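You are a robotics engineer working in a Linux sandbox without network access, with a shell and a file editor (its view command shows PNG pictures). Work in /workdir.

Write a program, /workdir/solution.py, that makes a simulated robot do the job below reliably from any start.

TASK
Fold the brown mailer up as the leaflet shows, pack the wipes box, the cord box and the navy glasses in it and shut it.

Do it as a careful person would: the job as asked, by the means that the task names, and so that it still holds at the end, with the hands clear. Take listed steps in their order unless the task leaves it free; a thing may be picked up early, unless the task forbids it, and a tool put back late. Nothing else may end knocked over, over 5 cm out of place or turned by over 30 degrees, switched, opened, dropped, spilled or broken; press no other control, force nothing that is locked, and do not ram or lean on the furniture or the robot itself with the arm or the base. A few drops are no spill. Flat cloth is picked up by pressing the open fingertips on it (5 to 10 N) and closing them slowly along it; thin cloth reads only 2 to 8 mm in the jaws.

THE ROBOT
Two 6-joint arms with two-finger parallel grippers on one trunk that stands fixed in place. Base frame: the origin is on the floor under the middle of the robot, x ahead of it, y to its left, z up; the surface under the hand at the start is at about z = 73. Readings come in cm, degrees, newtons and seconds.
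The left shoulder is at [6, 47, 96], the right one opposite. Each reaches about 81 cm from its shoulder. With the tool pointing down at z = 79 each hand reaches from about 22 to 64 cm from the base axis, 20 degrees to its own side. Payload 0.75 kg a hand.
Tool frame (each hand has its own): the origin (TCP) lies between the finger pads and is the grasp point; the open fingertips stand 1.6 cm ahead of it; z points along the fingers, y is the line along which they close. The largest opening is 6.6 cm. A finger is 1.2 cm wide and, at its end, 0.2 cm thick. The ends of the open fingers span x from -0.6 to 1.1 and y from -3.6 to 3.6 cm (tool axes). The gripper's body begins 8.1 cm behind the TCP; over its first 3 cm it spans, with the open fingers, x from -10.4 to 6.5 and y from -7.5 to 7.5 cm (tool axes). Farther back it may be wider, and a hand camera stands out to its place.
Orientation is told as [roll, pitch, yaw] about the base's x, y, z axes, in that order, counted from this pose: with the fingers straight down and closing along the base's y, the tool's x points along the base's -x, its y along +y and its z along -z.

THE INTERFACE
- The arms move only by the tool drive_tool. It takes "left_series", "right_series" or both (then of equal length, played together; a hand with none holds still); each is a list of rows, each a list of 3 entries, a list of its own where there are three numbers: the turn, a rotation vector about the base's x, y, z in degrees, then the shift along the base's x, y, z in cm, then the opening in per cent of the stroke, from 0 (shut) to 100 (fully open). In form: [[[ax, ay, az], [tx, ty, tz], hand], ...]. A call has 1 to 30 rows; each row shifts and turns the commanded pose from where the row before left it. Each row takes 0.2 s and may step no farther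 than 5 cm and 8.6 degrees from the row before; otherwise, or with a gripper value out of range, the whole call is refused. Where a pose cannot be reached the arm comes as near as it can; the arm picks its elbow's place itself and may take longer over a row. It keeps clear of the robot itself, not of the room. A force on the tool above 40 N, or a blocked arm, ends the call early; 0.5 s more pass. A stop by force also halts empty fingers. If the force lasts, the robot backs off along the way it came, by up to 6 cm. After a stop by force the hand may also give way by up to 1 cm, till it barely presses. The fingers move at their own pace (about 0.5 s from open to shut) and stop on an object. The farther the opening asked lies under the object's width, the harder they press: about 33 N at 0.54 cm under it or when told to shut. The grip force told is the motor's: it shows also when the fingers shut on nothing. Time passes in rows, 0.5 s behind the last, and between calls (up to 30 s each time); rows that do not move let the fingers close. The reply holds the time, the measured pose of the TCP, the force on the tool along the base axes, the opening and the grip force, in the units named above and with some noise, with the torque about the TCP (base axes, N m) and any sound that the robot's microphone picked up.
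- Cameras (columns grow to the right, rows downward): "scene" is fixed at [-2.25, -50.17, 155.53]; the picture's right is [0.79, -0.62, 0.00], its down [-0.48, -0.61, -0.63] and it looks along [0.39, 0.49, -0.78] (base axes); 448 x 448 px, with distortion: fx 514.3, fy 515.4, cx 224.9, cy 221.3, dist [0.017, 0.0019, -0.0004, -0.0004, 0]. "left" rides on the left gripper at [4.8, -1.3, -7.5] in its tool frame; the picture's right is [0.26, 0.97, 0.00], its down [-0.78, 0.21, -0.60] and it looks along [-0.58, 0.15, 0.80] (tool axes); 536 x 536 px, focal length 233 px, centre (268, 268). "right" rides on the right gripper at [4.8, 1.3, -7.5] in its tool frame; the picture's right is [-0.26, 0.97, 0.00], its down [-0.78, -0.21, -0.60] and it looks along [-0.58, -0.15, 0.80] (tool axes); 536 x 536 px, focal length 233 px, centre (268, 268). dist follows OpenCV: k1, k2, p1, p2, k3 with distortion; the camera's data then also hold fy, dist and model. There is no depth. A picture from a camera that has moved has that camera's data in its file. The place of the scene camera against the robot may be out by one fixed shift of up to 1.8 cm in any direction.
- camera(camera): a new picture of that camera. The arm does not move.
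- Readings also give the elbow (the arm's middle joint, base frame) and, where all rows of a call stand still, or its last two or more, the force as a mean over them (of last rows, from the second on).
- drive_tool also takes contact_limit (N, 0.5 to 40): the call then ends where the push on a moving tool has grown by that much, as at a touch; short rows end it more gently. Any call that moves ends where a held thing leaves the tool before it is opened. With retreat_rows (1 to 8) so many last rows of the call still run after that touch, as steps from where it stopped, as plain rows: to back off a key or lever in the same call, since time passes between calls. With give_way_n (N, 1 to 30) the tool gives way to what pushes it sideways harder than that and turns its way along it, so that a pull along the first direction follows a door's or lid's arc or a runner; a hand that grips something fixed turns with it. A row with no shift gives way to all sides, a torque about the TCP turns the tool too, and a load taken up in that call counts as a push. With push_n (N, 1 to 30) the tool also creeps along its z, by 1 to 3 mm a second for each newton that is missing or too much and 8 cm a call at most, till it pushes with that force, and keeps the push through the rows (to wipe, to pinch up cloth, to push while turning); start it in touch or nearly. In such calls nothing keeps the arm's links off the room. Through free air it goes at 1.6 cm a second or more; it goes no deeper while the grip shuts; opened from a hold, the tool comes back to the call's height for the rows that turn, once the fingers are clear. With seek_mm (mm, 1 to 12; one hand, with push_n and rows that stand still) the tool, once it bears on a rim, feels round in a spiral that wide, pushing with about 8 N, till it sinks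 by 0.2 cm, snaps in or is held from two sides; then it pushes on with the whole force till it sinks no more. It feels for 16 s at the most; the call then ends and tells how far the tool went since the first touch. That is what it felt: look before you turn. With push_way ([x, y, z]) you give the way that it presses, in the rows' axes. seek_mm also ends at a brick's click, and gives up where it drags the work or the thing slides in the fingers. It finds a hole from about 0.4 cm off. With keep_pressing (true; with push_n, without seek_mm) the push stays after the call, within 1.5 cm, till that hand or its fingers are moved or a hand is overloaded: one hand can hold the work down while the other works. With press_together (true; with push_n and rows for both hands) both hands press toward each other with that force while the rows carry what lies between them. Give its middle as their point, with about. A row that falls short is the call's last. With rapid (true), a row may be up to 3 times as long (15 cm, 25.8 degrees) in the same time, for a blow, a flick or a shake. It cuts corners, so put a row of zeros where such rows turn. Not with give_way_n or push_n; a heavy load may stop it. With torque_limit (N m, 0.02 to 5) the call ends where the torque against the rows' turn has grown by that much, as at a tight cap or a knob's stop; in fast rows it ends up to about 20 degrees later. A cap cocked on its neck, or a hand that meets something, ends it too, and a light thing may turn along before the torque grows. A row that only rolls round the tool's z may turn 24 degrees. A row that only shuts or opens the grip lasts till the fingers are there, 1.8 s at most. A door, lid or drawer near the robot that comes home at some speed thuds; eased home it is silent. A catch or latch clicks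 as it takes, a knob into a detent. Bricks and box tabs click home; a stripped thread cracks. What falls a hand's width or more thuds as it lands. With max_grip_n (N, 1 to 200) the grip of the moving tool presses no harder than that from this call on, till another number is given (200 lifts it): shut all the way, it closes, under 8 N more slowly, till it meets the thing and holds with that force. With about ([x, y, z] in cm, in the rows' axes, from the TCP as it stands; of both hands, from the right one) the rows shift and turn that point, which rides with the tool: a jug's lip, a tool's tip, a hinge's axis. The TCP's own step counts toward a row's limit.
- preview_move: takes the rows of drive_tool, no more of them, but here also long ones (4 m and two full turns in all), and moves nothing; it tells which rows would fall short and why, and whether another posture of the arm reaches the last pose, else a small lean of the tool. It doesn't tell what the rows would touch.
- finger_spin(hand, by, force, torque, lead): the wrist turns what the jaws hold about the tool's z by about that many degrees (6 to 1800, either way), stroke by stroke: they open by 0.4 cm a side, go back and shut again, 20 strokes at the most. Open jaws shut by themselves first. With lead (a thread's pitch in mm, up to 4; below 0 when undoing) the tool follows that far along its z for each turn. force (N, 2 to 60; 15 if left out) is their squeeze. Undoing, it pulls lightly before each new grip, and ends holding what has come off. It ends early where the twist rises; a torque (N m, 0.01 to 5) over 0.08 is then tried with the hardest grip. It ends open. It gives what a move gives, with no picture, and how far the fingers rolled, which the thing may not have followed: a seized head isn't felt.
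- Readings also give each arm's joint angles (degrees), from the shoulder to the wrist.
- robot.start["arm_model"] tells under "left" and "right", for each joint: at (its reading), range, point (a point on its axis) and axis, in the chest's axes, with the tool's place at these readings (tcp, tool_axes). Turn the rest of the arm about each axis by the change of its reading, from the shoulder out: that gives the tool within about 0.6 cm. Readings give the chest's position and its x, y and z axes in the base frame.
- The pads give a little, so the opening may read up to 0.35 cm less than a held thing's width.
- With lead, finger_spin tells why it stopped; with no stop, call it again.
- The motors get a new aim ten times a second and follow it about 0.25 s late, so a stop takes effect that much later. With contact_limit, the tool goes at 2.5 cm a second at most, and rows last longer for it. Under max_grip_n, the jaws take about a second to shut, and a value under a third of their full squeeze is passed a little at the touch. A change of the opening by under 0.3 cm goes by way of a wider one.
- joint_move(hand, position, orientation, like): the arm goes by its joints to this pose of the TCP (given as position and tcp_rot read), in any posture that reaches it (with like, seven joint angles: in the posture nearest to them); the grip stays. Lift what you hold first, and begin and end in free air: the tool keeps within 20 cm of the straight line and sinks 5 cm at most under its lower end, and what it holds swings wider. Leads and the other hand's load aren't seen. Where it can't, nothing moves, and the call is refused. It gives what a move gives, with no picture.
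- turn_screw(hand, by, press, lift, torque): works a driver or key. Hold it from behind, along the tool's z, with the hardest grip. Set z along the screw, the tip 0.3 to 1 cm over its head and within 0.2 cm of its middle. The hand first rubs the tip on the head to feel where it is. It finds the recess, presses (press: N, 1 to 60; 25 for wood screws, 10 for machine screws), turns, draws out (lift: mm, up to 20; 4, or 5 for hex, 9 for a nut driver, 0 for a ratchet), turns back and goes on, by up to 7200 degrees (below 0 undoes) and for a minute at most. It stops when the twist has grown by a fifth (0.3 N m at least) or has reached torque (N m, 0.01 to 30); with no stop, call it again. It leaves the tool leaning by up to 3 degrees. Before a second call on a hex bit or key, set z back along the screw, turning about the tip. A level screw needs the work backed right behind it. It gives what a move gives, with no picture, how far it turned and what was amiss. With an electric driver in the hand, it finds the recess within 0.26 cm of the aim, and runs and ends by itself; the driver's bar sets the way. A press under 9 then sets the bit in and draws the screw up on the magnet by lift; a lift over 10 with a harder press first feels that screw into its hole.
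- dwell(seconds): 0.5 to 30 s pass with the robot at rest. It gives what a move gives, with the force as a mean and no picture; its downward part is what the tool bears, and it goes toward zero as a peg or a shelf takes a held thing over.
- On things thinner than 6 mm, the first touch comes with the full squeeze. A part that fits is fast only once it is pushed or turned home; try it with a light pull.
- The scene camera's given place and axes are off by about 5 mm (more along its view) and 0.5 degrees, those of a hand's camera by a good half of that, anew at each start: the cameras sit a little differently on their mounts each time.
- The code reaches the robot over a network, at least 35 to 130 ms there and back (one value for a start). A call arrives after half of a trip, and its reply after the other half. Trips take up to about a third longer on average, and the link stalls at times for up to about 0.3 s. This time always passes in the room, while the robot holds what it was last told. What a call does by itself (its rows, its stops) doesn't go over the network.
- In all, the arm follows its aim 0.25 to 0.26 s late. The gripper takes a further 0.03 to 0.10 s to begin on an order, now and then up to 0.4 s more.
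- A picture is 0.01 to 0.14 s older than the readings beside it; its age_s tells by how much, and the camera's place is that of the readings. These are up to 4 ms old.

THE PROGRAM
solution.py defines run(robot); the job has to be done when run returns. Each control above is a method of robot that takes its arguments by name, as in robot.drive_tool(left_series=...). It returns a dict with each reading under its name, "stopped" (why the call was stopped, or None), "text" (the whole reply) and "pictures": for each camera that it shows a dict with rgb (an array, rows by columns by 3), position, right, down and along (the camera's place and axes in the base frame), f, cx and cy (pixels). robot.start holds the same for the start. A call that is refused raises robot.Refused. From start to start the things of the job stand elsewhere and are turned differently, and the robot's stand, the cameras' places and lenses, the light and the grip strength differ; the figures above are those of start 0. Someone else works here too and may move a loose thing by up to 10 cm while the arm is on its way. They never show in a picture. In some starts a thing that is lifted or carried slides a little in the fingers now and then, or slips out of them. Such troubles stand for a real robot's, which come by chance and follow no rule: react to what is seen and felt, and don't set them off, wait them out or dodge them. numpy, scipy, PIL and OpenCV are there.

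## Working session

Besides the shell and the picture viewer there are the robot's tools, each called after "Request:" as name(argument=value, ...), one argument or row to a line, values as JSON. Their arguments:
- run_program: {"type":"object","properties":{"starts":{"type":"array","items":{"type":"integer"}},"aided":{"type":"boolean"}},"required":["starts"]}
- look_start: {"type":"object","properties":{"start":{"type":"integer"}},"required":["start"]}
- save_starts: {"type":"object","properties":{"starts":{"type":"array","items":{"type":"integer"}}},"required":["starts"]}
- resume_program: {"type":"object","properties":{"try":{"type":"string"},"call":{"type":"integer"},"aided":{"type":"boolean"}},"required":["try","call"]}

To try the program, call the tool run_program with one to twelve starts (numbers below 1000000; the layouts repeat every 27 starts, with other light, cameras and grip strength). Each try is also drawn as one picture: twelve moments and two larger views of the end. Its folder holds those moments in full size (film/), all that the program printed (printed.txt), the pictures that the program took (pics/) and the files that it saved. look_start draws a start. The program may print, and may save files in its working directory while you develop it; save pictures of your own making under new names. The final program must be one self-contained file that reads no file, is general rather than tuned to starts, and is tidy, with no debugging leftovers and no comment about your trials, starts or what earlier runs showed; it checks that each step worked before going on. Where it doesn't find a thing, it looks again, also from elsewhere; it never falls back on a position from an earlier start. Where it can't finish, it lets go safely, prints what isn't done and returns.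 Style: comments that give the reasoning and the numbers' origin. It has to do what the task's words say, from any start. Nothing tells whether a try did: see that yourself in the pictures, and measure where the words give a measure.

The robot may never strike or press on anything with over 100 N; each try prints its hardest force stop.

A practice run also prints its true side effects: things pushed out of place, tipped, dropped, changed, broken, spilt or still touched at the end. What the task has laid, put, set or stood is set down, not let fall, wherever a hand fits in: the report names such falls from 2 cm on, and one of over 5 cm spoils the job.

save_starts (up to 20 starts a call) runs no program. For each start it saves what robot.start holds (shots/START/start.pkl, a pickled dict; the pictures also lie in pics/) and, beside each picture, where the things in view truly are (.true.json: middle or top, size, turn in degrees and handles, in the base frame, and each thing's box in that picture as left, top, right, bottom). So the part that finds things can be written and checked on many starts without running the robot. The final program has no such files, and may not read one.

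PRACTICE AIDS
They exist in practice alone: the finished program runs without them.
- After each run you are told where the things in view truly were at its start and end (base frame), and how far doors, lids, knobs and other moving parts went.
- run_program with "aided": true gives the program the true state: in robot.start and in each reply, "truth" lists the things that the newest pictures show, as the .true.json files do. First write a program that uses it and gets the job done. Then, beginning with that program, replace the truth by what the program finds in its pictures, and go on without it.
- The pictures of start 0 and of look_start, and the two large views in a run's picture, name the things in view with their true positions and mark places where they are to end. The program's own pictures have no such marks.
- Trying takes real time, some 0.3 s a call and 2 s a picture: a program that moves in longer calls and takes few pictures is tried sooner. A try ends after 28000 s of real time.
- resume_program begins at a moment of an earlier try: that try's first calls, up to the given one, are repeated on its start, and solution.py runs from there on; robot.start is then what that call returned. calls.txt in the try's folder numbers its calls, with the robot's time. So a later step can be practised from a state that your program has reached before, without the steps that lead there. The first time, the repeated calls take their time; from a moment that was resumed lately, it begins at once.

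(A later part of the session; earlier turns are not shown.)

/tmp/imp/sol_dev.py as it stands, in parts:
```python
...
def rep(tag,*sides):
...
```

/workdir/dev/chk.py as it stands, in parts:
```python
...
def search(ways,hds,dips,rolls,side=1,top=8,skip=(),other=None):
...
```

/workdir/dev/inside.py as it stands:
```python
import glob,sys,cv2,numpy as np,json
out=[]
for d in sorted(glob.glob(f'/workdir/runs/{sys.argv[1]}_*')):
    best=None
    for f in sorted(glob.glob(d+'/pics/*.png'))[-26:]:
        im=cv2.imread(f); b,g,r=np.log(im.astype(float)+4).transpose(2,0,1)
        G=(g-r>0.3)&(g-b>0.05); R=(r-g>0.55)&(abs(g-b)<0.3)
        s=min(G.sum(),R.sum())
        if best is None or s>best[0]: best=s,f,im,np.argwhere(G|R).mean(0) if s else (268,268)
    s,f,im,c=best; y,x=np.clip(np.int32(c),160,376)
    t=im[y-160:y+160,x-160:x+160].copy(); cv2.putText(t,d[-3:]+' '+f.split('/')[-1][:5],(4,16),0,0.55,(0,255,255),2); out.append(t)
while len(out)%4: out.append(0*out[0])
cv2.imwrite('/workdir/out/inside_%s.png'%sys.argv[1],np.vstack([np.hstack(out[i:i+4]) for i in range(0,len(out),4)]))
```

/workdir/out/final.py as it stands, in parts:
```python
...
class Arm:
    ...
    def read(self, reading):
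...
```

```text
truly, at the end (base frame, cm): brown mailer right wall top middle [40.4, -4.5, 79.4], turned to 93.8 degrees (shut 90.0, open 0.0); brown mailer left wall top middle [39.7, 14.5, 79.4], turned to 94.1 degrees (shut 90.0, open 0.0); brown mailer right outer wall middle [40.5, -4.8, 76.3], turned to 89.6 degrees (shut 90.0, open 0.0); brown mailer right lid wing middle [40.5, -3.3, 76.9], turned to 98.0 degrees (shut 90.0, open 0.0); brown mailer left outer wall middle [39.7, 14.9, 76.3], turned to 89.6 degrees (shut 90.0, open 0.0); brown mailer right front ear middle [37.3, -4.6, 76.4], turned to 89.4 degrees (shut 90.0, open 0.0); brown mailer left lid wing middle [39.9, 13.5, 76.9], turned to 96.5 degrees (shut 90.0, open 0.0); brown mailer right inner wall middle [40.4, -4.1, 76.3], turned to 85.5 degrees (shut 90.0, open 0.0); brown mailer left inner wall middle [39.7, 14.2, 76.3], turned to 85.3 degrees (shut 90.0, open 0.0); brown mailer left front ear middle [36.5, 14.4, 76.4], turned to 89.4 degrees (shut 90.0, open 0.0); brown mailer lid middle [40.1, 5.0, 79.2], turned to 91.4 degrees (shut 90.0, open 0.0); brown mailer tuck flap middle [35.2, 4.8, 76.2], turned to 88.0 degrees (shut 90.0, open 0.0); brown mailer front wall middle [34.6, 4.8, 76.3], turned to 84.6 degrees (shut 90.0, open 0.0); brown mailer back wall middle [45.1, 5.2, 76.3], turned to 91.2 degrees (shut 90.0, open 0.0); sun stick middle [31.3, -36.5, 74.2], turned -94.0 degrees; orange sunglasses middle [39.6, -39.9, 73.9], turned -87.0 degrees
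truly, parts that move: brown mailer left back ear turns from 90 (shut) to 0 (open) degrees: 0 at the start, -75.6 to 160.5 on the way, 89.5 at the end; brown mailer left outer wall turns from 90 (shut) to 0 (open) degrees: -0 at the start, -0.1 to 90.3 on the way, 89.6 at the end; brown mailer back wall turns from 90 (shut) to 0 (open) degrees: -0 at the start, -0 to 161.9 on the way, 91.2 at the end; brown mailer left wall top turns from 90 (shut) to 0 (open) degrees: -0 at the start, -0.1 to 98.3 on the way, 94.1 at the end; brown mailer right inner wall turns from 90 (shut) to 0 (open) degrees: -0 at the start, -0 to 109.4 on the way, 85.5 at the end; brown mailer right wall top turns from 90 (shut) to 0 (open) degrees: -0 at the start, -1 to 99 on the way, 93.8 at the end; brown mailer right outer wall turns from 90 (shut) to 0 (open) degrees: -0 at the start, -0.3 to 90.4 on the way, 89.6 at the end; brown mailer left front ear turns from 90 (shut) to 0 (open) degrees: -0 at the start, -76.4 to 172 on the way, 89.4 at the end
END 1264s real 2070s;

start 145: the program ran to its end; ended at 1282 s after 625 calls; force stops 0; side effects: none; picture: runs/092_start145/film.png
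truly, at the start (base frame, cm): brown mailer middle [36.7, 7.7, 73.1], turned -77.0 degrees; wipes box middle [51.0, -13.2, 73.8], turned -22.0 degrees; brown mailer inside top [37.1, 7.8, 73.3], turned -77.0 degrees; cord box middle [57.3, 25.1, 73.8], turned -134.0 degrees; navy glasses middle [36.4, -24.9, 74.3], turned -1.0 degrees; brown mailer right inner wall middle [41.2, -11.7, 73.1], turned to -0.0 degrees (shut 90.0, open 0.0); navy glasses right temple middle [35.9, -24.0, 73.8], turned to 87.6 degrees (shut 88.0, open 0.0); navy glasses left temple middle [36.9, -24.1, 73.2], turned to 85.0 degrees (shut 85.0, open 0.0); brown mailer right wall top middle [40.4, -8.4, 73.1], turned to -0.0 degrees (shut 90.0, open 0.0); brown mailer right outer wall middle [39.6, -5.0, 73.1], turned to -0.0 degrees (shut 90.0, open 0.0); brown mailer right front ear middle [31.4, -5.6, 73.1], turned to -0.0 degrees (shut 90.0, open 0.0); brown mailer left outer wall middle [33.8, 20.4, 73.1], turned to -0.0 degrees (shut 90.0, open 0.0); brown mailer left front ear middle [26.1, 17.3, 73.1], turned to -0.0 degrees (shut 90.0, open 0.0); brown mailer left wall top middle [33.0, 23.8, 73.1], turned to -0.0 degrees (shut 90.0, open 0.0); brown mailer right back ear middle [47.3, -1.9, 73.1], turned to 0.0 degrees (shut 90.0, open 0.0); brown mailer front wall middle [28.6, 5.8, 73.1], turned to 0.0 degrees (shut 90.0, open 0.0)
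truly, at the end (base frame, cm): brown mailer right wall top middle [40.7, -4.1, 79.4], turned to 93.5 degrees (shut 90.0, open 0.0); brown mailer left wall top middle [39.5, 14.9, 79.4], turned to 91.0 degrees (shut 90.0, open 0.0); brown mailer right outer wall middle [40.7, -4.4, 76.3], turned to 89.6 degrees (shut 90.0, open 0.0); brown mailer right lid wing middle [40.7, -3.0, 76.9], turned to 97.9 degrees (shut 90.0, open 0.0); brown mailer right inner wall middle [40.6, -3.7, 76.3], turned to 85.9 degrees (shut 90.0, open 0.0); brown mailer right front ear middle [37.5, -4.3, 76.4], turned to 89.4 degrees (shut 90.0, open 0.0); brown mailer left outer wall middle [39.5, 15.2, 76.3], turned to 89.6 degrees (shut 90.0, open 0.0); brown mailer left lid wing middle [39.7, 13.8, 76.9], turned to 96.5 degrees (shut 90.0, open 0.0); brown mailer left inner wall middle [39.5, 14.5, 76.4], turned to 88.4 degrees (shut 90.0, open 0.0); brown mailer left front ear middle [36.3, 14.7, 76.4], turned to 89.5 degrees (shut 90.0, open 0.0); brown mailer lid middle [40.1, 5.4, 79.2], turned to 91.4 degrees (shut 90.0, open 0.0); brown mailer tuck flap middle [35.2, 5.1, 76.2], turned to 88.0 degrees (shut 90.0, open 0.0); brown mailer front wall middle [34.6, 5.1, 76.3], turned to 84.3 degrees (shut 90.0, open 0.0); brown mailer back wall middle [45.1, 5.7, 76.3], turned to 91.2 degrees (shut 90.0, open 0.0); leaflet middle [74.9, -1.3, 86.3], turned -97.0 degrees; sun stick middle [26.3, -46.5, 74.2], turned -94.0 degrees
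truly, parts that move: brown mailer right inner wall turns from 90 (shut) to 0 (open) degrees: -0 at the start, -0.3 to 109.6 on the way, 85.9 at the end; navy glasses right temple turns from 88 (shut) to 0 (open) degrees: 87.6 at the start, 87.4 to 87.7 on the way, 87.6 at the end; navy glasses left temple turns from 85 (shut) to 0 (open) degrees: 85 at the start, 84.6 to 85 on the way, 85 at the end; brown mailer right wall top turns from 90 (shut) to 0 (open) degrees: -0 at the start, -1 to 99.2 on the way, 93.5 at the end; brown mailer right outer wall turns from 90 (shut) to 0 (open) degrees: -0 at the start, -0.2 to 90.3 on the way, 89.6 at the end; brown mailer right front ear turns from 90 (shut) to 0 (open) degrees: -0 at the start, -74.8 to 172 on the way, 89.4 at the end; brown mailer left outer wall turns from 90 (shut) to 0 (open) degrees: -0 at the start, -0.1 to 90.3 on the way, 89.6 at the end; brown mailer left front ear turns from 90 (shut) to 0 (open) degrees: -0 at the start, -74.8 to 172 on the way, 89.5 at the end
END 1282s real 2104s;

start 146: the program ran to its end; ended at 1296 s after 603 calls; force stops 1, the hardest at 40 N; side effects: none; picture: runs/092_start146/film.png
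truly, at the start (base frame, cm): brown mailer middle [33.2, -4.8, 73.1], turned -96.0 degrees; wipes box middle [50.6, -30.5, 73.8], turned 26.0 degrees; brown mailer inside top [33.6, -4.8, 73.3], turned -96.0 degrees; cord box middle [65.1, 10.6, 73.8], turned 89.0 degrees; navy glasses middle [34.5, -35.0, 74.3], turned 31.0 degrees; navy glasses right temple middle [33.6, -34.5, 73.8], turned to 87.6 degrees (shut 88.0, open 0.0); navy glasses left temple middle [34.4, -34.0, 73.2], turned to 85.0 degrees (shut 85.0, open 0.0); brown mailer right inner wall middle [31.2, -24.6, 73.1], turned to -0.0 degrees (shut 90.0, open 0.0); brown mailer left front ear middle [26.3, 7.8, 73.1], turned to -0.0 degrees (shut 90.0, open 0.0); brown mailer front wall middle [25.0, -3.9, 73.1], turned to -0.0 degrees (shut 90.0, open 0.0); brown mailer left outer wall middle [34.6, 8.2, 73.1], turned to -0.0 degrees (shut 90.0, open 0.0); brown mailer right wall top middle [31.5, -21.2, 73.1], turned to -0.0 degrees (shut 90.0, open 0.0); brown mailer right back ear middle [40.1, -17.3, 73.1], turned to 0.0 degrees (shut 90.0, open 0.0); brown mailer left wall top middle [34.9, 11.6, 73.1], turned to -0.0 degrees (shut 90.0, open 0.0); brown mailer right lid wing middle [48.4, -17.4, 73.1], turned to 0.0 degrees (shut 90.0, open 0.0); brown mailer right outer wall middle [31.9, -17.7, 73.1], turned to -0.0 degrees (shut 90.0, open 0.0)
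truly, at the end (base frame, cm): brown mailer right wall top middle [40.0, -6.6, 79.4], turned to 94.0 degrees (shut 90.0, open 0.0); brown mailer left wall top middle [39.0, 12.5, 79.4], turned to 93.6 degrees (shut 90.0, open 0.0); brown mailer right outer wall middle [40.0, -6.9, 76.3], turned to 89.6 degrees (shut 90.0, open 0.0); brown mailer left outer wall middle [39.0, 12.8, 76.3], turned to 89.6 degrees (shut 90.0, open 0.0); brown mailer right lid wing middle [40.0, -5.4, 76.9], turned to 98.6 degrees (shut 90.0, open 0.0); brown mailer left lid wing middle [39.2, 11.4, 76.9], turned to 97.0 degrees (shut 90.0, open 0.0); brown mailer right inner wall middle [39.9, -6.2, 76.3], turned to 85.4 degrees (shut 90.0, open 0.0); brown mailer right front ear middle [36.8, -6.7, 76.4], turned to 89.4 degrees (shut 90.0, open 0.0); brown mailer left inner wall middle [39.0, 12.1, 76.3], turned to 85.8 degrees (shut 90.0, open 0.0); brown mailer left front ear middle [35.8, 12.3, 76.4], turned to 89.5 degrees (shut 90.0, open 0.0); brown mailer lid middle [39.5, 2.9, 79.2], turned to 91.4 degrees (shut 90.0, open 0.0); brown mailer back wall middle [44.6, 3.2, 76.3], turned to 91.2 degrees (shut 90.0, open 0.0); brown mailer tuck flap middle [34.6, 2.7, 76.2], turned to 88.0 degrees (shut 90.0, open 0.0); brown mailer front wall middle [34.1, 2.7, 76.3], turned to 84.7 degrees (shut 90.0, open 0.0); sun stick middle [31.3, -51.5, 74.2], turned -94.0 degrees; orange sunglasses middle [39.6, -54.9, 73.9], turned -87.0 degrees
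truly, parts that move: navy glasses right temple turns from 88 (shut) to 0 (open) degrees: 87.6 at the start, 87.5 to 87.7 on the way, 87.6 at the end; navy glasses left temple turns from 85 (shut) to 0 (open) degrees: 85 at the start, 84.6 to 85 on the way, 85 at the end; brown mailer right inner wall turns from 90 (shut) to 0 (open) degrees: -0 at the start, -0 to 109.5 on the way, 85.4 at the end; brown mailer left front ear turns from 90 (shut) to 0 (open) degrees: -0 at the start, -74.7 to 172 on the way, 89.5 at the end; brown mailer front wall turns from 90 (shut) to 0 (open) degrees: -0 at the start, -0 to 160.1 on the way, 84.7 at the end; brown mailer left outer wall turns from 90 (shut) to 0 (open) degrees: -0 at the start, -0.1 to 90.4 on the way, 89.6 at the end; brown mailer right wall top turns from 90 (shut) to 0 (open) degrees: -0 at the start, -1 to 98.5 on the way, 94 at the end; brown mailer right back ear turns from 90 (shut) to 0 (open) degrees: 0 at the start, -76.6 to 162.7 on the way, 89.5 at the end
END 1296s real 2095s; ! raise_front(1,) 1 the navy glasses is no longer where it was pack('navy glasses',) 1

start 147: the program ran to its end; ended at 1240 s after 582 calls; force stops 0; side effects: none; picture: runs/092_start147/film.png
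truly, at the start (base frame, cm): brown mailer middle [35.4, 0.9, 73.1], turned -66.0 degrees; wipes box middle [52.1, -28.9, 73.8], turned -30.0 degrees; brown mailer inside top [35.7, 1.0, 73.3], turned -66.0 degrees; cord box middle [53.8, 25.6, 73.8], turned 99.0 degrees; navy glasses middle [31.9, -32.9, 74.3], turned 4.0 degrees; brown mailer left outer wall middle [30.1, 12.8, 73.1], turned to -0.0 degrees (shut 90.0, open 0.0); brown mailer back wall middle [43.0, 4.2, 73.1], turned to -0.0 degrees (shut 90.0, open 0.0); brown mailer front wall middle [27.8, -2.5, 73.1], turned to 0.0 degrees (shut 90.0, open 0.0); brown mailer left back ear middle [38.1, 14.9, 73.1], turned to 0.0 degrees (shut 90.0, open 0.0); brown mailer left front ear middle [23.2, 8.3, 73.1], turned to -0.0 degrees (shut 90.0, open 0.0); brown mailer left wall top middle [28.7, 15.9, 73.1], turned to -0.0 degrees (shut 90.0, open 0.0); brown mailer left inner wall middle [27.3, 19.0, 73.1], turned to -0.0 degrees (shut 90.0, open 0.0); brown mailer lid middle [50.4, 7.5, 73.1], turned to -0.0 degrees (shut 90.0, open 0.0); brown mailer left lid wing middle [45.9, 17.6, 73.1], turned to 0.0 degrees (shut 90.0, open 0.0); brown mailer right outer wall middle [40.6, -11.0, 73.1], turned to -0.0 degrees (shut 90.0, open 0.0); brown mailer right inner wall middle [43.4, -17.3, 73.1], turned to -0.0 degrees (shut 90.0, open 0.0)
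truly, at the end (base frame, cm): brown mailer left wall top middle [38.5, 10.2, 79.4], turned to 94.6 degrees (shut 90.0, open 0.0); brown mailer right wall top middle [39.2, -8.8, 79.4], turned to 93.9 degrees (shut 90.0, open 0.0); brown mailer left outer wall middle [38.5, 10.5, 76.3], turned to 89.6 degrees (shut 90.0, open 0.0); brown mailer left lid wing middle [38.7, 9.3, 76.9], turned to 91.8 degrees (shut 90.0, open 0.0); brown mailer right outer wall middle [39.2, -9.1, 76.3], turned to 89.6 degrees (shut 90.0, open 0.0); brown mailer right lid wing middle [39.3, -7.7, 76.9], turned to 98.0 degrees (shut 90.0, open 0.0); brown mailer left inner wall middle [38.6, 9.8, 76.3], turned to 84.7 degrees (shut 90.0, open 0.0); brown mailer left front ear middle [35.4, 10.1, 76.3], turned to 89.4 degrees (shut 90.0, open 0.0); brown mailer right inner wall middle [39.2, -8.4, 76.3], turned to 85.5 degrees (shut 90.0, open 0.0); brown mailer right front ear middle [36.0, -8.9, 76.3], turned to 89.4 degrees (shut 90.0, open 0.0); brown mailer lid middle [38.9, 0.7, 79.2], turned to 91.4 degrees (shut 90.0, open 0.0); brown mailer tuck flap middle [34.0, 0.5, 76.2], turned to 88.0 degrees (shut 90.0, open 0.0); brown mailer front wall middle [33.4, 0.5, 76.3], turned to 85.0 degrees (shut 90.0, open 0.0); brown mailer back wall middle [43.9, 0.9, 76.3], turned to 91.2 degrees (shut 90.0, open 0.0); sun stick middle [26.3, -46.5, 74.2], turned -94.0 degrees; orange sunglasses middle [34.6, -49.9, 73.9], turned -87.0 degrees
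truly, parts that move: brown mailer left outer wall turns from 90 (shut) to 0 (open) degrees: -0 at the start, -0.1 to 90.1 on the way, 89.6 at the end; brown mailer back wall turns from 90 (shut) to 0 (open) degrees: -0 at the start, -0 to 162 on the way, 91.2 at the end; brown mailer front wall turns from 90 (shut) to 0 (open) degrees: 0 at the start, 0 to 160.1 on the way, 85 at the end; brown mailer left back ear turns from 90 (shut) to 0 (open) degrees: 0 at the start, -75.6 to 158.7 on the way, 89.5 at the end; brown mailer left front ear turns from 90 (shut) to 0 (open) degrees: -0 at the start, -74.6 to 172 on the way, 89.4 at the end; brown mailer left wall top turns from 90 (shut) to 0 (open) degrees: -0 at the start, -0.9 to 98.3 on the way, 94.6 at the end; brown mailer left inner wall turns from 90 (shut) to 0 (open) degrees: -0 at the start, -0 to 109.4 on the way, 84.7 at the end; brown mailer lid turns from 90 (shut) to 0 (open) degrees: -0 at the start, -47.3 to 91.5 on the way, 91.4 at the end
END 1240s real 2051s;

start 148: the program ran to its end; ended at 1324 s after 628 calls; force stops 2, the hardest at 41 N; side effects: none; picture: runs/092_start148/film.png
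truly, at the start (base frame, cm): brown mailer middle [30.9, -3.3, 73.1], turned -117.0 degrees; wipes box middle [65.9, -27.4, 73.8], turned -81.0 degrees; brown mailer inside top [31.3, -3.4, 73.3], turned -117.0 degrees; cord box middle [54.0, 20.9, 73.8], turned -30.0 degrees; navy glasses middle [44.1, -34.1, 74.3], turned -17.0 degrees; brown mailer left outer wall middle [36.8, 8.3, 73.1], turned to -0.0 degrees (shut 90.0, open 0.0); brown mailer left wall top middle [38.4, 11.4, 73.1], turned to -0.0 degrees (shut 90.0, open 0.0); brown mailer left front ear middle [29.0, 10.9, 73.1], turned to -0.0 degrees (shut 90.0, open 0.0); brown mailer left inner wall middle [39.9, 14.5, 73.1], turned to -0.0 degrees (shut 90.0, open 0.0); brown mailer left back ear middle [43.5, 3.5, 73.1], turned to 0.0 degrees (shut 90.0, open 0.0); brown mailer front wall middle [23.5, 0.5, 73.1], turned to 0.0 degrees (shut 90.0, open 0.0); brown mailer right lid wing middle [40.6, -20.5, 73.1], turned to 0.0 degrees (shut 90.0, open 0.0); navy glasses right temple middle [43.8, -33.1, 73.8], turned to 87.6 degrees (shut 88.0, open 0.0); brown mailer back wall middle [38.3, -7.0, 73.1], turned to -0.0 degrees (shut 90.0, open 0.0); navy glasses left temple middle [44.8, -33.4, 73.2], turned to 85.0 degrees (shut 85.0, open 0.0); brown mailer right back ear middle [32.9, -17.4, 73.1], turned to 0.0 degrees (shut 90.0, open 0.0)
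truly, at the end (base frame, cm): brown mailer right wall top middle [40.4, -9.0, 79.4], turned to 94.0 degrees (shut 90.0, open 0.0); brown mailer left wall top middle [39.9, 10.0, 79.4], turned to 94.6 degrees (shut 90.0, open 0.0); brown mailer right outer wall middle [40.4, -9.3, 76.3], turned to 89.6 degrees (shut 90.0, open 0.0); brown mailer right lid wing middle [40.5, -7.9, 76.9], turned to 97.7 degrees (shut 90.0, open 0.0); brown mailer left outer wall middle [39.9, 10.4, 76.3], turned to 89.6 degrees (shut 90.0, open 0.0); brown mailer left lid wing middle [40.1, 9.0, 76.9], turned to 96.5 degrees (shut 90.0, open 0.0); brown mailer right front ear middle [37.3, -9.1, 76.3], turned to 89.4 degrees (shut 90.0, open 0.0); brown mailer right inner wall middle [40.4, -8.6, 76.3], turned to 85.3 degrees (shut 90.0, open 0.0); brown mailer left inner wall middle [40.0, 9.7, 76.3], turned to 84.7 degrees (shut 90.0, open 0.0); brown mailer left front ear middle [36.8, 10.0, 76.3], turned to 89.4 degrees (shut 90.0, open 0.0); brown mailer lid middle [40.2, 0.5, 79.2], turned to 91.4 degrees (shut 90.0, open 0.0); brown mailer tuck flap middle [35.3, 0.4, 76.2], turned to 88.0 degrees (shut 90.0, open 0.0); brown mailer front wall middle [34.8, 0.4, 76.3], turned to 85.0 degrees (shut 90.0, open 0.0); brown mailer back wall middle [45.3, 0.7, 76.3], turned to 91.2 degrees (shut 90.0, open 0.0); leaflet middle [75.5, 1.4, 86.3], turned -91.0 degrees; sun stick middle [26.3, -51.5, 74.2], turned -94.0 degrees
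truly, parts that move: brown mailer left outer wall turns from 90 (shut) to 0 (open) degrees: -0 at the start, -0.2 to 90.3 on the way, 89.6 at the end; brown mailer left wall top turns from 90 (shut) to 0 (open) degrees: -0 at the start, -1.1 to 99 on the way, 94.6 at the end; brown mailer left front ear turns from 90 (shut) to 0 (open) degrees: -0 at the start, -76.5 to 172 on the way, 89.4 at the end; brown mailer left inner wall turns from 90 (shut) to 0 (open) degrees: -0 at the start, -0.4 to 110.3 on the way, 84.7 at the end; brown mailer left back ear turns from 90 (shut) to 0 (open) degrees: 0 at the start, -74.2 to 161 on the way, 89.5 at the end; brown mailer front wall turns from 90 (shut) to 0 (open) degrees: 0 at the start, 0 to 160.7 on the way, 85 at the end; brown mailer right lid wing turns from 90 (shut) to 0 (open) degrees: 0 at the start, 0 to 172 on the way, 97.7 at the end; navy glasses right temple turns from 88 (shut) to 0 (open) degrees: 87.6 at the start, 87.5 to 87.7 on the way, 87.6 at the end
END 1324s real 2147s; halted roll_side(-1,) 1 halted ! roll_side(-1,) 2

start 149: the program ran to its end; ended at 1235 s after 601 calls; force stops 1, the hardest at 40 N; side effects: none; picture: runs/092_start149/film.png
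truly, at the start (base frame, cm): brown mailer middle [31.8, 2.4, 73.1], turned -88.0 degrees; wipes box middle [54.3, -18.6, 73.8], turned -115.0 degrees; brown mailer inside top [32.2, 2.4, 73.3], turned -88.0 degrees; cord box middle [45.7, 23.5, 73.8], turned 151.0 degrees; navy glasses middle [41.8, -28.7, 74.3], turned -3.0 degrees; brown mailer left outer wall middle [31.4, 15.4, 73.1], turned to -0.0 degrees (shut 90.0, open 0.0); brown mailer left back ear middle [39.6, 14.4, 73.1], turned to 0.0 degrees (shut 90.0, open 0.0); brown mailer left wall top middle [31.3, 18.8, 73.1], turned to -0.0 degrees (shut 90.0, open 0.0); navy glasses right temple middle [41.4, -27.8, 73.8], turned to 87.6 degrees (shut 88.0, open 0.0); brown mailer left front ear middle [23.3, 13.9, 73.1], turned to -0.0 degrees (shut 90.0, open 0.0); brown mailer back wall middle [40.1, 2.6, 73.1], turned to -0.0 degrees (shut 90.0, open 0.0); brown mailer left inner wall middle [31.2, 22.2, 73.1], turned to -0.0 degrees (shut 90.0, open 0.0); navy glasses left temple middle [42.3, -27.9, 73.2], turned to 85.0 degrees (shut 85.0, open 0.0); brown mailer right inner wall middle [32.4, -17.5, 73.1], turned to -0.0 degrees (shut 90.0, open 0.0); brown mailer right wall top middle [32.3, -14.1, 73.1], turned to -0.0 degrees (shut 90.0, open 0.0); brown mailer front wall middle [23.5, 2.1, 73.1], turned to -0.0 degrees (shut 90.0, open 0.0)
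truly, at the end (base frame, cm): brown mailer right wall top middle [39.7, -6.6, 79.4], turned to 94.3 degrees (shut 90.0, open 0.0); brown mailer left wall top middle [39.5, 12.5, 79.4], turned to 93.6 degrees (shut 90.0, open 0.0); brown mailer right outer wall middle [39.7, -6.9, 76.3], turned to 89.6 degrees (shut 90.0, open 0.0); brown mailer right lid wing middle [39.9, -5.4, 76.9], turned to 98.8 degrees (shut 90.0, open 0.0); brown mailer left outer wall middle [39.4, 12.8, 76.3], turned to 89.6 degrees (shut 90.0, open 0.0); brown mailer right inner wall middle [39.7, -6.2, 76.3], turned to 85.0 degrees (shut 90.0, open 0.0); brown mailer left lid wing middle [39.6, 11.4, 76.9], turned to 96.9 degrees (shut 90.0, open 0.0); brown mailer right front ear middle [36.6, -6.6, 76.4], turned to 89.4 degrees (shut 90.0, open 0.0); brown mailer left inner wall middle [39.5, 12.1, 76.3], turned to 85.7 degrees (shut 90.0, open 0.0); brown mailer left front ear middle [36.3, 12.4, 76.4], turned to 89.4 degrees (shut 90.0, open 0.0); brown mailer lid middle [39.6, 3.0, 79.2], turned to 91.4 degrees (shut 90.0, open 0.0); brown mailer back wall middle [44.7, 3.0, 76.3], turned to 91.2 degrees (shut 90.0, open 0.0); brown mailer tuck flap middle [34.7, 2.9, 76.2], turned to 88.0 degrees (shut 90.0, open 0.0); brown mailer front wall middle [34.2, 2.9, 76.3], turned to 84.7 degrees (shut 90.0, open 0.0); sun stick middle [31.3, -41.5, 74.2], turned -94.0 degrees; orange sunglasses middle [39.6, -44.9, 73.9], turned -87.0 degrees
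truly, parts that move: brown mailer left outer wall turns from 90 (shut) to 0 (open) degrees: -0 at the start, -0.1 to 90.4 on the way, 89.6 at the end; brown mailer left back ear turns from 90 (shut) to 0 (open) degrees: 0 at the start, -75.4 to 161.1 on the way, 89.5 at the end; brown mailer left wall top turns from 90 (shut) to 0 (open) degrees: -0 at the start, -0.8 to 99 on the way, 93.6 at the end; navy glasses right temple turns from 88 (shut) to 0 (open) degrees: 87.6 at the start, 87.5 to 87.7 on the way, 87.6 at the end; brown mailer left front ear turns from 90 (shut) to 0 (open) degrees: -0 at the start, -75.6 to 172 on the way, 89.4 at the end; brown mailer back wall turns from 90 (shut) to 0 (open) degrees: -0 at the start, -0 to 161.9 on the way, 91.2 at the end; brown mailer left inner wall turns from 90 (shut) to 0 (open) degrees: -0 at the start, -0.1 to 110 on the way, 85.7 at the end; navy glasses left temple turns from 85 (shut) to 0 (open) degrees: 85 at the start, 84.8 to 85 on the way, 85 at the end
END 1235s real 2019s; halted ! lift_side(1,) 1

start 150: the program ran to its end; ended at 1219 s after 589 calls; force stops 0; side effects: none; picture: runs/092_start150/film.png
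truly, at the start (base frame, cm): brown mailer middle [30.5, -0.8, 73.1], turned -71.0 degrees; wipes box middle [46.9, -26.3, 73.8], turned -153.0 degrees; brown mailer inside top [30.9, -0.6, 73.3], turned -71.0 degrees; cord box middle [59.2, 26.7, 73.8], turned -87.0 degrees; navy glasses middle [29.9, -26.5, 74.3], turned -26.0 degrees; brown mailer left lid wing middle [42.6, 14.9, 73.1], turned to 0.0 degrees (shut 90.0, open 0.0); brown mailer left back ear middle [34.5, 13.0, 73.1], turned to 0.0 degrees (shut 90.0, open 0.0); brown mailer right inner wall middle [36.8, -19.6, 73.1], turned to -0.0 degrees (shut 90.0, open 0.0); brown mailer right wall top middle [35.7, -16.4, 73.1], turned to -0.0 degrees (shut 90.0, open 0.0); brown mailer lid middle [46.1, 4.5, 73.1], turned to -0.0 degrees (shut 90.0, open 0.0); brown mailer back wall middle [38.4, 1.9, 73.1], turned to -0.0 degrees (shut 90.0, open 0.0); brown mailer right outer wall middle [34.6, -13.1, 73.1], turned to -0.0 degrees (shut 90.0, open 0.0); brown mailer right back ear middle [42.0, -9.3, 73.1], turned to 0.0 degrees (shut 90.0, open 0.0); navy glasses right temple middle [29.8, -25.5, 73.8], turned to 87.6 degrees (shut 88.0, open 0.0); navy glasses left temple middle [30.7, -25.9, 73.2], turned to 85.0 degrees (shut 85.0, open 0.0); brown mailer left outer wall middle [26.3, 11.6, 73.1], turned to -0.0 degrees (shut 90.0, open 0.0)
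truly, at the end (base frame, cm): brown mailer left wall top middle [38.8, 12.1, 79.4], turned to 94.1 degrees (shut 90.0, open 0.0); brown mailer right wall top middle [39.1, -6.9, 79.4], turned to 93.9 degrees (shut 90.0, open 0.0); brown mailer left outer wall middle [38.8, 12.4, 76.3], turned to 89.6 degrees (shut 90.0, open 0.0); brown mailer left lid wing middle [39.0, 11.1, 76.9], turned to 95.1 degrees (shut 90.0, open 0.0); brown mailer right outer wall middle [39.1, -7.3, 76.3], turned to 89.6 degrees (shut 90.0, open 0.0); brown mailer right lid wing middle [39.2, -5.8, 76.9], turned to 97.3 degrees (shut 90.0, open 0.0); brown mailer left inner wall middle [38.8, 11.7, 76.3], turned to 85.3 degrees (shut 90.0, open 0.0); brown mailer right front ear middle [35.9, -7.0, 76.4], turned to 89.4 degrees (shut 90.0, open 0.0); brown mailer right inner wall middle [39.1, -6.6, 76.3], turned to 85.4 degrees (shut 90.0, open 0.0); brown mailer left front ear middle [35.6, 12.0, 76.4], turned to 89.4 degrees (shut 90.0, open 0.0); brown mailer lid middle [39.0, 2.6, 79.2], turned to 91.4 degrees (shut 90.0, open 0.0); brown mailer back wall middle [44.0, 2.7, 76.3], turned to 91.2 degrees (shut 90.0, open 0.0); brown mailer tuck flap middle [34.0, 2.5, 76.2], turned to 88.0 degrees (shut 90.0, open 0.0); brown mailer front wall middle [33.5, 2.5, 76.3], turned to 84.7 degrees (shut 90.0, open 0.0); sun stick middle [26.3, -46.5, 74.2], turned -94.0 degrees; orange sunglasses middle [34.6, -49.9, 73.9], turned -87.0 degrees
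truly, parts that move: brown mailer left lid wing turns from 90 (shut) to 0 (open) degrees: 0 at the start, 0 to 172 on the way, 95.1 at the end; brown mailer left back ear turns from 90 (shut) to 0 (open) degrees: 0 at the start, -76.2 to 164.6 on the way, 89.5 at the end; brown mailer right inner wall turns from 90 (shut) to 0 (open) degrees: -0 at the start, -0 to 110 on the way, 85.4 at the end; brown mailer right wall top turns from 90 (shut) to 0 (open) degrees: -0 at the start, -1.1 to 99.6 on the way, 93.9 at the end; brown mailer lid turns from 90 (shut) to 0 (open) degrees: -0 at the start, -46.2 to 91.5 on the way, 91.4 at the end; brown mailer back wall turns from 90 (shut) to 0 (open) degrees: -0 at the start, -0 to 162 on the way, 91.2 at the end; brown mailer right outer wall turns from 90 (shut) to 0 (open) degrees: -0 at the start, -0.5 to 90.4 on the way, 89.6 at the end; brown mailer right back ear turns from 90 (shut) to 0 (open) degrees: 0 at the start, -76.2 to 159.6 on the way, 89.5 at the end
END 1219s real 2008s;
```

```bash
cd /workdir && ./build >/dev/null && python3 - <<'E'
import glob,re
for d in sorted(glob.glob('runs/092_start*')):
    R=open(d+'/rep.txt').read(); R=R[R.index('== shut_lid'):]; l=t=None; o=[]
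    for x in R.split('\n'):
        if '|' not in x: continue
        y=x.split('|')[1]; a=re.search(r'\bl=(\d+)',y); b=re.search(r'\bt=(\d+)',y)
        l=a[1] if a else l; t=b[1] if b else t
        if ' stage' in x or ' 112:' in x: o.append(f'{l}/{t}')
    print(d[-3:],' '.join(o),'stops',R.count('held thing left'))
E
grep -B2 -A1 "!! " runs/092_start140/rep.txt | cut -c1-170 | head -10; grep -A7 "== pack('wipes box',) 0" runs/092_start142/rep.txt | cut -c1-150; grep -B2 "!! halted" runs/092_start148/rep.txt | cut -c1-200; python3 dev/inside.py 092
```

```text
139 51/114 51/109 51/116 57/116 63/116 stops 0
140 53/111 53/105 55/112 62/108 70/104 stops 1
141 49/115 47/108 55/108 61/114 70/107 stops 1
142 52/115 51/111 54/115 60/115 70/109 stops 0
143 50/114 50/113 52/116 59/116 71/104 stops 2
144 55/112 55/106 55/106 60/109 72/107 stops 0
145 50/116 52/108 51/116 59/116 70/103 stops 2
146 51/113 52/110 52/116 58/116 68/114 stops 0
147 52/112 52/112 54/116 63/116 71/104 stops 1
148 51/114 51/107 58/108 69/107 74/101 stops 2
149 54/113 54/106 54/113 59/116 68/111 stops 0
150 48/116 48/114 52/116 58/116 72/105 stops 0
47 grip: r p[1.7 -29.1 0.9] e[0.1 -0.1 0. ] F[-1 0 1] g4.48 |
  # 48 ['stopped in row 4 (right hand): the held thing left the tool; the commanded pose is now the measured one']
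48 !! an arm was stopped t68 l p[17.9 31. 17. ] e[0. 0. 0.] F[2 1 0] g6.61 r p[1.9 -29.1 4.6] e[0. 0. 0.] F[0 -1 0] g2.74 |
57 look fit0.85 err(0.0,0.0,0) : |
--
418 grip: r p[19. -19.2 0.6] e[0.1 0.1 0. ] F[-3 -2 1] g4.94 |
  # 419 ['stopped in row 7 (right hand): the held thing left the tool; the commanded pose is now the measured one']
419 !! an arm was stopped t887 l p[1.2 17.4 21.5] e[0. 0. 0.] F[1 0 0] g6.61 r p[19. -19.2 7.5] e[0. 0. 0.] F[0 0 0] g3.12 |
428 look fit0.87 err(0.0,-0.0,0) tR-5 iR+5: |
368 == pack('wipes box',) 0 t804 |
  371 wipes box at [ 55.4 -18.6] 156 err [ 0.19 -0.01] -1
  373 wipes box at [ 55.6 -18.8] 154 err [ 0.39 -0.21] -3
  376 cord box at [47.4 25.6] 58 err [-0.04  0.16] 3
  378 navy glasses at [ 28.4 -31. ] 6 err [ 0.12 -0.29] 0
  380 wipes box at [ 55.4 -18.6] 156 err [ 0.19 -0.01] -1
380 aside Place(foot=([57., -20., 73.]), yaw=156): |
382 on top: r p[17.6 -17.9 1.9] e[0. 0. -0.1] F[0 1 11] g2.38 |
299 1.3: r p[-0. -8.6 1.4] e[-0.1 0.3 0.1] F[-2 -1 2] g3.63 | oR=89 tR=98 iR=59
  # 300 ['stopped in row 4 (left hand): the force on the tool passed its limit at 40 N (the readings are from after the stop); the commanded pose is now the measured one']
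300 !! halted t661 l p[-0.2 2.7 0.8] e[0. 0. 0.] F[0 0 0] g0.0 r p[0. -8.9 1.6] e[0. 0. 0.] F[-2 -1 0] g1.93 | M(38.6,-0.7,-0.2) tR=80 iR=89
--
312 5.5: r p[-1.2 -7.8 6.7] e[-0.2 1.2 1.5] F[-5 -3 20] g3.68 | beR=93 feR=95
  # 313 ['stopped in row 5 (right hand): the force on the tool passed its limit at 41 N (the readings are from after the stop); the commanded pose is now the measured one']
313 !! halted t687 l p[-0.1 2.9 0.5] e[0. 0. 0.] F[-2 4 7] g0.02 r p[-0.9 -7.5 6.6] e[0. 0. 0.] F[-1 -2 8] g4.07 | M(38.9,-0.2,0.9) beR=92
```

```bash
cd /workdir && ./build && cp solution.py out/solution_093.py && cp solution.py /tmp/imp/sol_fin.py && (cd /tmp/imp && python3 -c "import sol_fin; print('imports', sol_fin.run)"); awk 'length>120' solution.py | wc -l; grep -n "open(\|pickle\|truth\|DEV" solution.py | head
```

```text
once: ['filter', 'Exception', 'run']
unused right_wall {'_attempt'}
unused roll_side {'_attempt'}
2200 lines; longer than 124: []
imports <function run at 0x7fb4d2ebb420>
0
```

Request:
run_program(
  starts=[151,152,153,154,155,156,157,158,159,160,161,162],
  aided=false,
)

```text
start 151: the program ran to its end; ended at 1262 s after 623 calls; force stops 0; side effects: none; picture: runs/093_start151/film.png
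truly, at the start (base frame, cm): brown mailer middle [31.2, 5.3, 73.1], turned -98.0 degrees; wipes box middle [52.5, -21.2, 73.8], turned -75.0 degrees; brown mailer inside top [31.6, 5.3, 73.3], turned -98.0 degrees; cord box middle [50.0, 30.8, 73.8], turned -130.0 degrees; navy glasses middle [30.5, -26.8, 74.3], turned -22.0 degrees; brown mailer right inner wall middle [28.6, -14.4, 73.1], turned to -0.0 degrees (shut 90.0, open 0.0); brown mailer right wall top middle [29.0, -11.0, 73.1], turned to -0.0 degrees (shut 90.0, open 0.0); brown mailer right outer wall middle [29.5, -7.6, 73.1], turned to -0.0 degrees (shut 90.0, open 0.0); brown mailer right back ear middle [37.7, -7.4, 73.1], turned to 0.0 degrees (shut 90.0, open 0.0); navy glasses right temple middle [30.3, -25.8, 73.8], turned to 87.6 degrees (shut 88.0, open 0.0); brown mailer front wall middle [23.0, 6.4, 73.1], turned to 0.0 degrees (shut 90.0, open 0.0); brown mailer left front ear middle [24.7, 18.0, 73.1], turned to -0.0 degrees (shut 90.0, open 0.0); navy glasses left temple middle [31.2, -26.1, 73.2], turned to 85.0 degrees (shut 85.0, open 0.0); brown mailer left outer wall middle [32.9, 18.2, 73.1], turned to -0.0 degrees (shut 90.0, open 0.0); brown mailer right front ear middle [21.6, -5.3, 73.1], turned to -0.0 degrees (shut 90.0, open 0.0); brown mailer right lid wing middle [46.0, -7.8, 73.1], turned to 0.0 degrees (shut 90.0, open 0.0)
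truly, at the end (base frame, cm): brown mailer left wall top middle [39.5, 12.4, 79.4], turned to 94.7 degrees (shut 90.0, open 0.0); brown mailer right wall top middle [39.3, -6.6, 79.4], turned to 94.2 degrees (shut 90.0, open 0.0); brown mailer left outer wall middle [39.5, 12.7, 76.3], turned to 89.6 degrees (shut 90.0, open 0.0); brown mailer left lid wing middle [39.6, 11.4, 76.9], turned to 96.1 degrees (shut 90.0, open 0.0); brown mailer right outer wall middle [39.3, -7.0, 76.3], turned to 89.6 degrees (shut 90.0, open 0.0); brown mailer right lid wing middle [39.5, -5.5, 76.9], turned to 98.3 degrees (shut 90.0, open 0.0); brown mailer left inner wall middle [39.5, 12.0, 76.3], turned to 84.6 degrees (shut 90.0, open 0.0); brown mailer left front ear middle [36.3, 12.4, 76.3], turned to 89.4 degrees (shut 90.0, open 0.0); brown mailer right inner wall middle [39.3, -6.2, 76.3], turned to 85.2 degrees (shut 90.0, open 0.0); brown mailer right front ear middle [36.1, -6.6, 76.3], turned to 89.4 degrees (shut 90.0, open 0.0); brown mailer lid middle [39.4, 2.9, 79.2], turned to 91.4 degrees (shut 90.0, open 0.0); brown mailer back wall middle [44.5, 2.8, 76.3], turned to 91.2 degrees (shut 90.0, open 0.0); brown mailer tuck flap middle [34.5, 2.9, 76.2], turned to 88.0 degrees (shut 90.0, open 0.0); brown mailer front wall middle [34.0, 3.0, 76.3], turned to 85.0 degrees (shut 90.0, open 0.0); sun stick middle [26.3, -41.5, 74.2], turned -94.0 degrees; orange sunglasses middle [34.6, -44.9, 73.9], turned -87.0 degrees
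truly, parts that move: brown mailer right inner wall turns from 90 (shut) to 0 (open) degrees: -0 at the start, -0.4 to 109.8 on the way, 85.2 at the end; brown mailer right wall top turns from 90 (shut) to 0 (open) degrees: -0 at the start, -1 to 99.5 on the way, 94.2 at the end; brown mailer right outer wall turns from 90 (shut) to 0 (open) degrees: -0 at the start, -0.4 to 90.4 on the way, 89.6 at the end; brown mailer right back ear turns from 90 (shut) to 0 (open) degrees: 0 at the start, -77 to 157.5 on the way, 89.5 at the end; navy glasses right temple turns from 88 (shut) to 0 (open) degrees: 87.6 at the start, 87.4 to 87.7 on the way, 87.6 at the end; brown mailer front wall turns from 90 (shut) to 0 (open) degrees: 0 at the start, 0 to 160.9 on the way, 85 at the end; brown mailer left front ear turns from 90 (shut) to 0 (open) degrees: -0 at the start, -77.1 to 172 on the way, 89.4 at the end; navy glasses left temple turns from 85 (shut) to 0 (open) degrees: 85 at the start, 84.6 to 85 on the way, 85 at the end
The mailer is folded, packed and shut.

start 152: the program ran to its end; ended at 1261 s after 593 calls; force stops 0; side effects: none; picture: runs/093_start152/film.png
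truly, at the start (base frame, cm): brown mailer middle [23.3, 1.8, 73.1], turned -82.0 degrees; wipes box middle [43.7, -27.0, 73.8], turned 149.0 degrees; brown mailer inside top [23.7, 1.9, 73.3], turned -82.0 degrees; cord box middle [48.7, 18.2, 73.8], turned -164.0 degrees; navy glasses middle [28.1, -29.1, 74.3], turned 24.0 degrees; navy glasses right temple middle [27.3, -28.5, 73.8], turned to 87.6 degrees (shut 88.0, open 0.0); navy glasses left temple middle [28.2, -28.1, 73.2], turned to 85.0 degrees (shut 85.0, open 0.0); brown mailer back wall middle [31.6, 3.0, 73.1], turned to -0.0 degrees (shut 90.0, open 0.0); brown mailer lid middle [39.6, 4.2, 73.1], turned to -0.0 degrees (shut 90.0, open 0.0); brown mailer right inner wall middle [26.2, -17.9, 73.1], turned to -0.0 degrees (shut 90.0, open 0.0); brown mailer left lid wing middle [38.0, 15.0, 73.1], turned to 0.0 degrees (shut 90.0, open 0.0); brown mailer left back ear middle [29.7, 14.6, 73.1], turned to 0.0 degrees (shut 90.0, open 0.0); brown mailer right wall top middle [25.7, -14.5, 73.1], turned to -0.0 degrees (shut 90.0, open 0.0); brown mailer right back ear middle [33.1, -8.7, 73.1], turned to 0.0 degrees (shut 90.0, open 0.0); brown mailer tuck flap middle [47.3, 5.3, 73.1], turned to -0.0 degrees (shut 90.0, open 0.0); brown mailer right outer wall middle [25.2, -11.1, 73.1], turned to -0.0 degrees (shut 90.0, open 0.0)
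truly, at the end (base frame, cm): brown mailer middle [40.2, 4.4, 73.1], turned -89.0 degrees; brown mailer left wall top middle [40.0, 13.9, 79.4], turned to 90.8 degrees (shut 90.0, open 0.0); brown mailer right wall top middle [40.5, -5.1, 79.4], turned to 93.0 degrees (shut 90.0, open 0.0); brown mailer left outer wall middle [40.0, 14.3, 76.3], turned to 89.6 degrees (shut 90.0, open 0.0); brown mailer left lid wing middle [40.2, 12.9, 76.9], turned to 95.7 degrees (shut 90.0, open 0.0); brown mailer right outer wall middle [40.5, -5.4, 76.3], turned to 89.6 degrees (shut 90.0, open 0.0); brown mailer left inner wall middle [40.0, 13.6, 76.4], turned to 88.6 degrees (shut 90.0, open 0.0); brown mailer right lid wing middle [40.6, -3.9, 76.9], turned to 98.5 degrees (shut 90.0, open 0.0); brown mailer left front ear middle [36.8, 13.8, 76.4], turned to 89.4 degrees (shut 90.0, open 0.0); brown mailer right front ear middle [37.3, -5.2, 76.4], turned to 89.4 degrees (shut 90.0, open 0.0); brown mailer right inner wall middle [40.5, -4.7, 76.3], turned to 86.3 degrees (shut 90.0, open 0.0); brown mailer lid middle [40.3, 4.4, 79.2], turned to 91.4 degrees (shut 90.0, open 0.0); brown mailer back wall middle [45.3, 4.6, 76.3], turned to 91.2 degrees (shut 90.0, open 0.0); brown mailer tuck flap middle [35.3, 4.3, 76.2], turned to 88.0 degrees (shut 90.0, open 0.0); brown mailer front wall middle [34.8, 4.3, 76.3], turned to 84.1 degrees (shut 90.0, open 0.0); leaflet middle [71.2, -4.6, 86.3], turned -89.0 degrees
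truly, parts that move: navy glasses right temple turns from 88 (shut) to 0 (open) degrees: 87.6 at the start, 87.4 to 87.7 on the way, 87.6 at the end; navy glasses left temple turns from 85 (shut) to 0 (open) degrees: 85 at the start, 84.5 to 85 on the way, 85 at the end; brown mailer back wall turns from 90 (shut) to 0 (open) degrees: -0 at the start, -0 to 162 on the way, 91.2 at the end; brown mailer lid turns from 90 (shut) to 0 (open) degrees: -0 at the start, -47.1 to 91.5 on the way, 91.4 at the end; brown mailer right inner wall turns from 90 (shut) to 0 (open) degrees: -0 at the start, -0 to 110.4 on the way, 86.3 at the end; brown mailer left lid wing turns from 90 (shut) to 0 (open) degrees: 0 at the start, -0.2 to 172 on the way, 95.7 at the end; brown mailer left back ear turns from 90 (shut) to 0 (open) degrees: 0 at the start, -75.9 to 158.6 on the way, 89.5 at the end; brown mailer right wall top turns from 90 (shut) to 0 (open) degrees: -0 at the start, -1 to 98.9 on the way, 93 at the end
The mailer is folded, packed and shut.

start 153: the program ran to its end; ended at 1205 s after 571 calls; force stops 0; side effects: none; picture: runs/093_start153/film.png
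truly, at the start (base frame, cm): brown mailer middle [30.8, -4.6, 73.1], turned -65.0 degrees; wipes box middle [56.8, -35.0, 73.8], turned -42.0 degrees; brown mailer inside top [31.1, -4.5, 73.3], turned -65.0 degrees; cord box middle [58.6, 22.0, 73.8], turned 28.0 degrees; navy glasses middle [40.5, -37.5, 74.3], turned -15.0 degrees; navy glasses right temple middle [40.2, -36.5, 73.8], turned to 87.6 degrees (shut 88.0, open 0.0); brown mailer left outer wall middle [25.2, 7.1, 73.1], turned to -0.0 degrees (shut 90.0, open 0.0); navy glasses left temple middle [41.2, -36.7, 73.2], turned to 85.0 degrees (shut 85.0, open 0.0); brown mailer left back ear middle [33.1, 9.5, 73.1], turned to 0.0 degrees (shut 90.0, open 0.0); brown mailer left wall top middle [23.7, 10.3, 73.1], turned to -0.0 degrees (shut 90.0, open 0.0); brown mailer left inner wall middle [22.3, 13.3, 73.1], turned to -0.0 degrees (shut 90.0, open 0.0); brown mailer right inner wall middle [39.2, -22.6, 73.1], turned to -0.0 degrees (shut 90.0, open 0.0); brown mailer left front ear middle [18.4, 2.5, 73.1], turned to -0.0 degrees (shut 90.0, open 0.0); brown mailer back wall middle [38.3, -1.1, 73.1], turned to -0.0 degrees (shut 90.0, open 0.0); brown mailer right wall top middle [37.8, -19.6, 73.1], turned to -0.0 degrees (shut 90.0, open 0.0); brown mailer left lid wing middle [40.9, 12.3, 73.1], turned to 0.0 degrees (shut 90.0, open 0.0)
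truly, at the end (base frame, cm): brown mailer left wall top middle [40.5, 9.0, 79.4], turned to 90.9 degrees (shut 90.0, open 0.0); brown mailer right wall top middle [40.5, -10.0, 79.5], turned to 83.2 degrees (shut 90.0, open 0.0); brown mailer left outer wall middle [40.5, 9.4, 76.3], turned to 89.6 degrees (shut 90.0, open 0.0); brown mailer left lid wing middle [40.7, 8.0, 76.9], turned to 96.4 degrees (shut 90.0, open 0.0); brown mailer left inner wall middle [40.5, 8.7, 76.4], turned to 88.5 degrees (shut 90.0, open 0.0); brown mailer right outer wall middle [40.5, -10.3, 76.3], turned to 89.6 degrees (shut 90.0, open 0.0); brown mailer left front ear middle [37.3, 9.0, 76.4], turned to 89.5 degrees (shut 90.0, open 0.0); brown mailer right lid wing middle [40.7, -8.8, 76.9], turned to 99.5 degrees (shut 90.0, open 0.0); brown mailer right inner wall middle [40.5, -9.6, 76.5], turned to 96.1 degrees (shut 90.0, open 0.0); brown mailer right front ear middle [37.3, -10.0, 76.4], turned to 89.4 degrees (shut 90.0, open 0.0); brown mailer lid middle [40.5, -0.5, 79.2], turned to 91.4 degrees (shut 90.0, open 0.0); brown mailer tuck flap middle [35.6, -0.5, 76.2], turned to 88.0 degrees (shut 90.0, open 0.0); brown mailer back wall middle [45.6, -0.5, 76.3], turned to 91.2 degrees (shut 90.0, open 0.0); brown mailer front wall middle [35.0, -0.5, 76.3], turned to 83.8 degrees (shut 90.0, open 0.0); leaflet middle [75.1, -3.5, 86.3], turned -93.0 degrees; sun stick middle [26.3, -51.5, 74.2], turned -94.0 degrees
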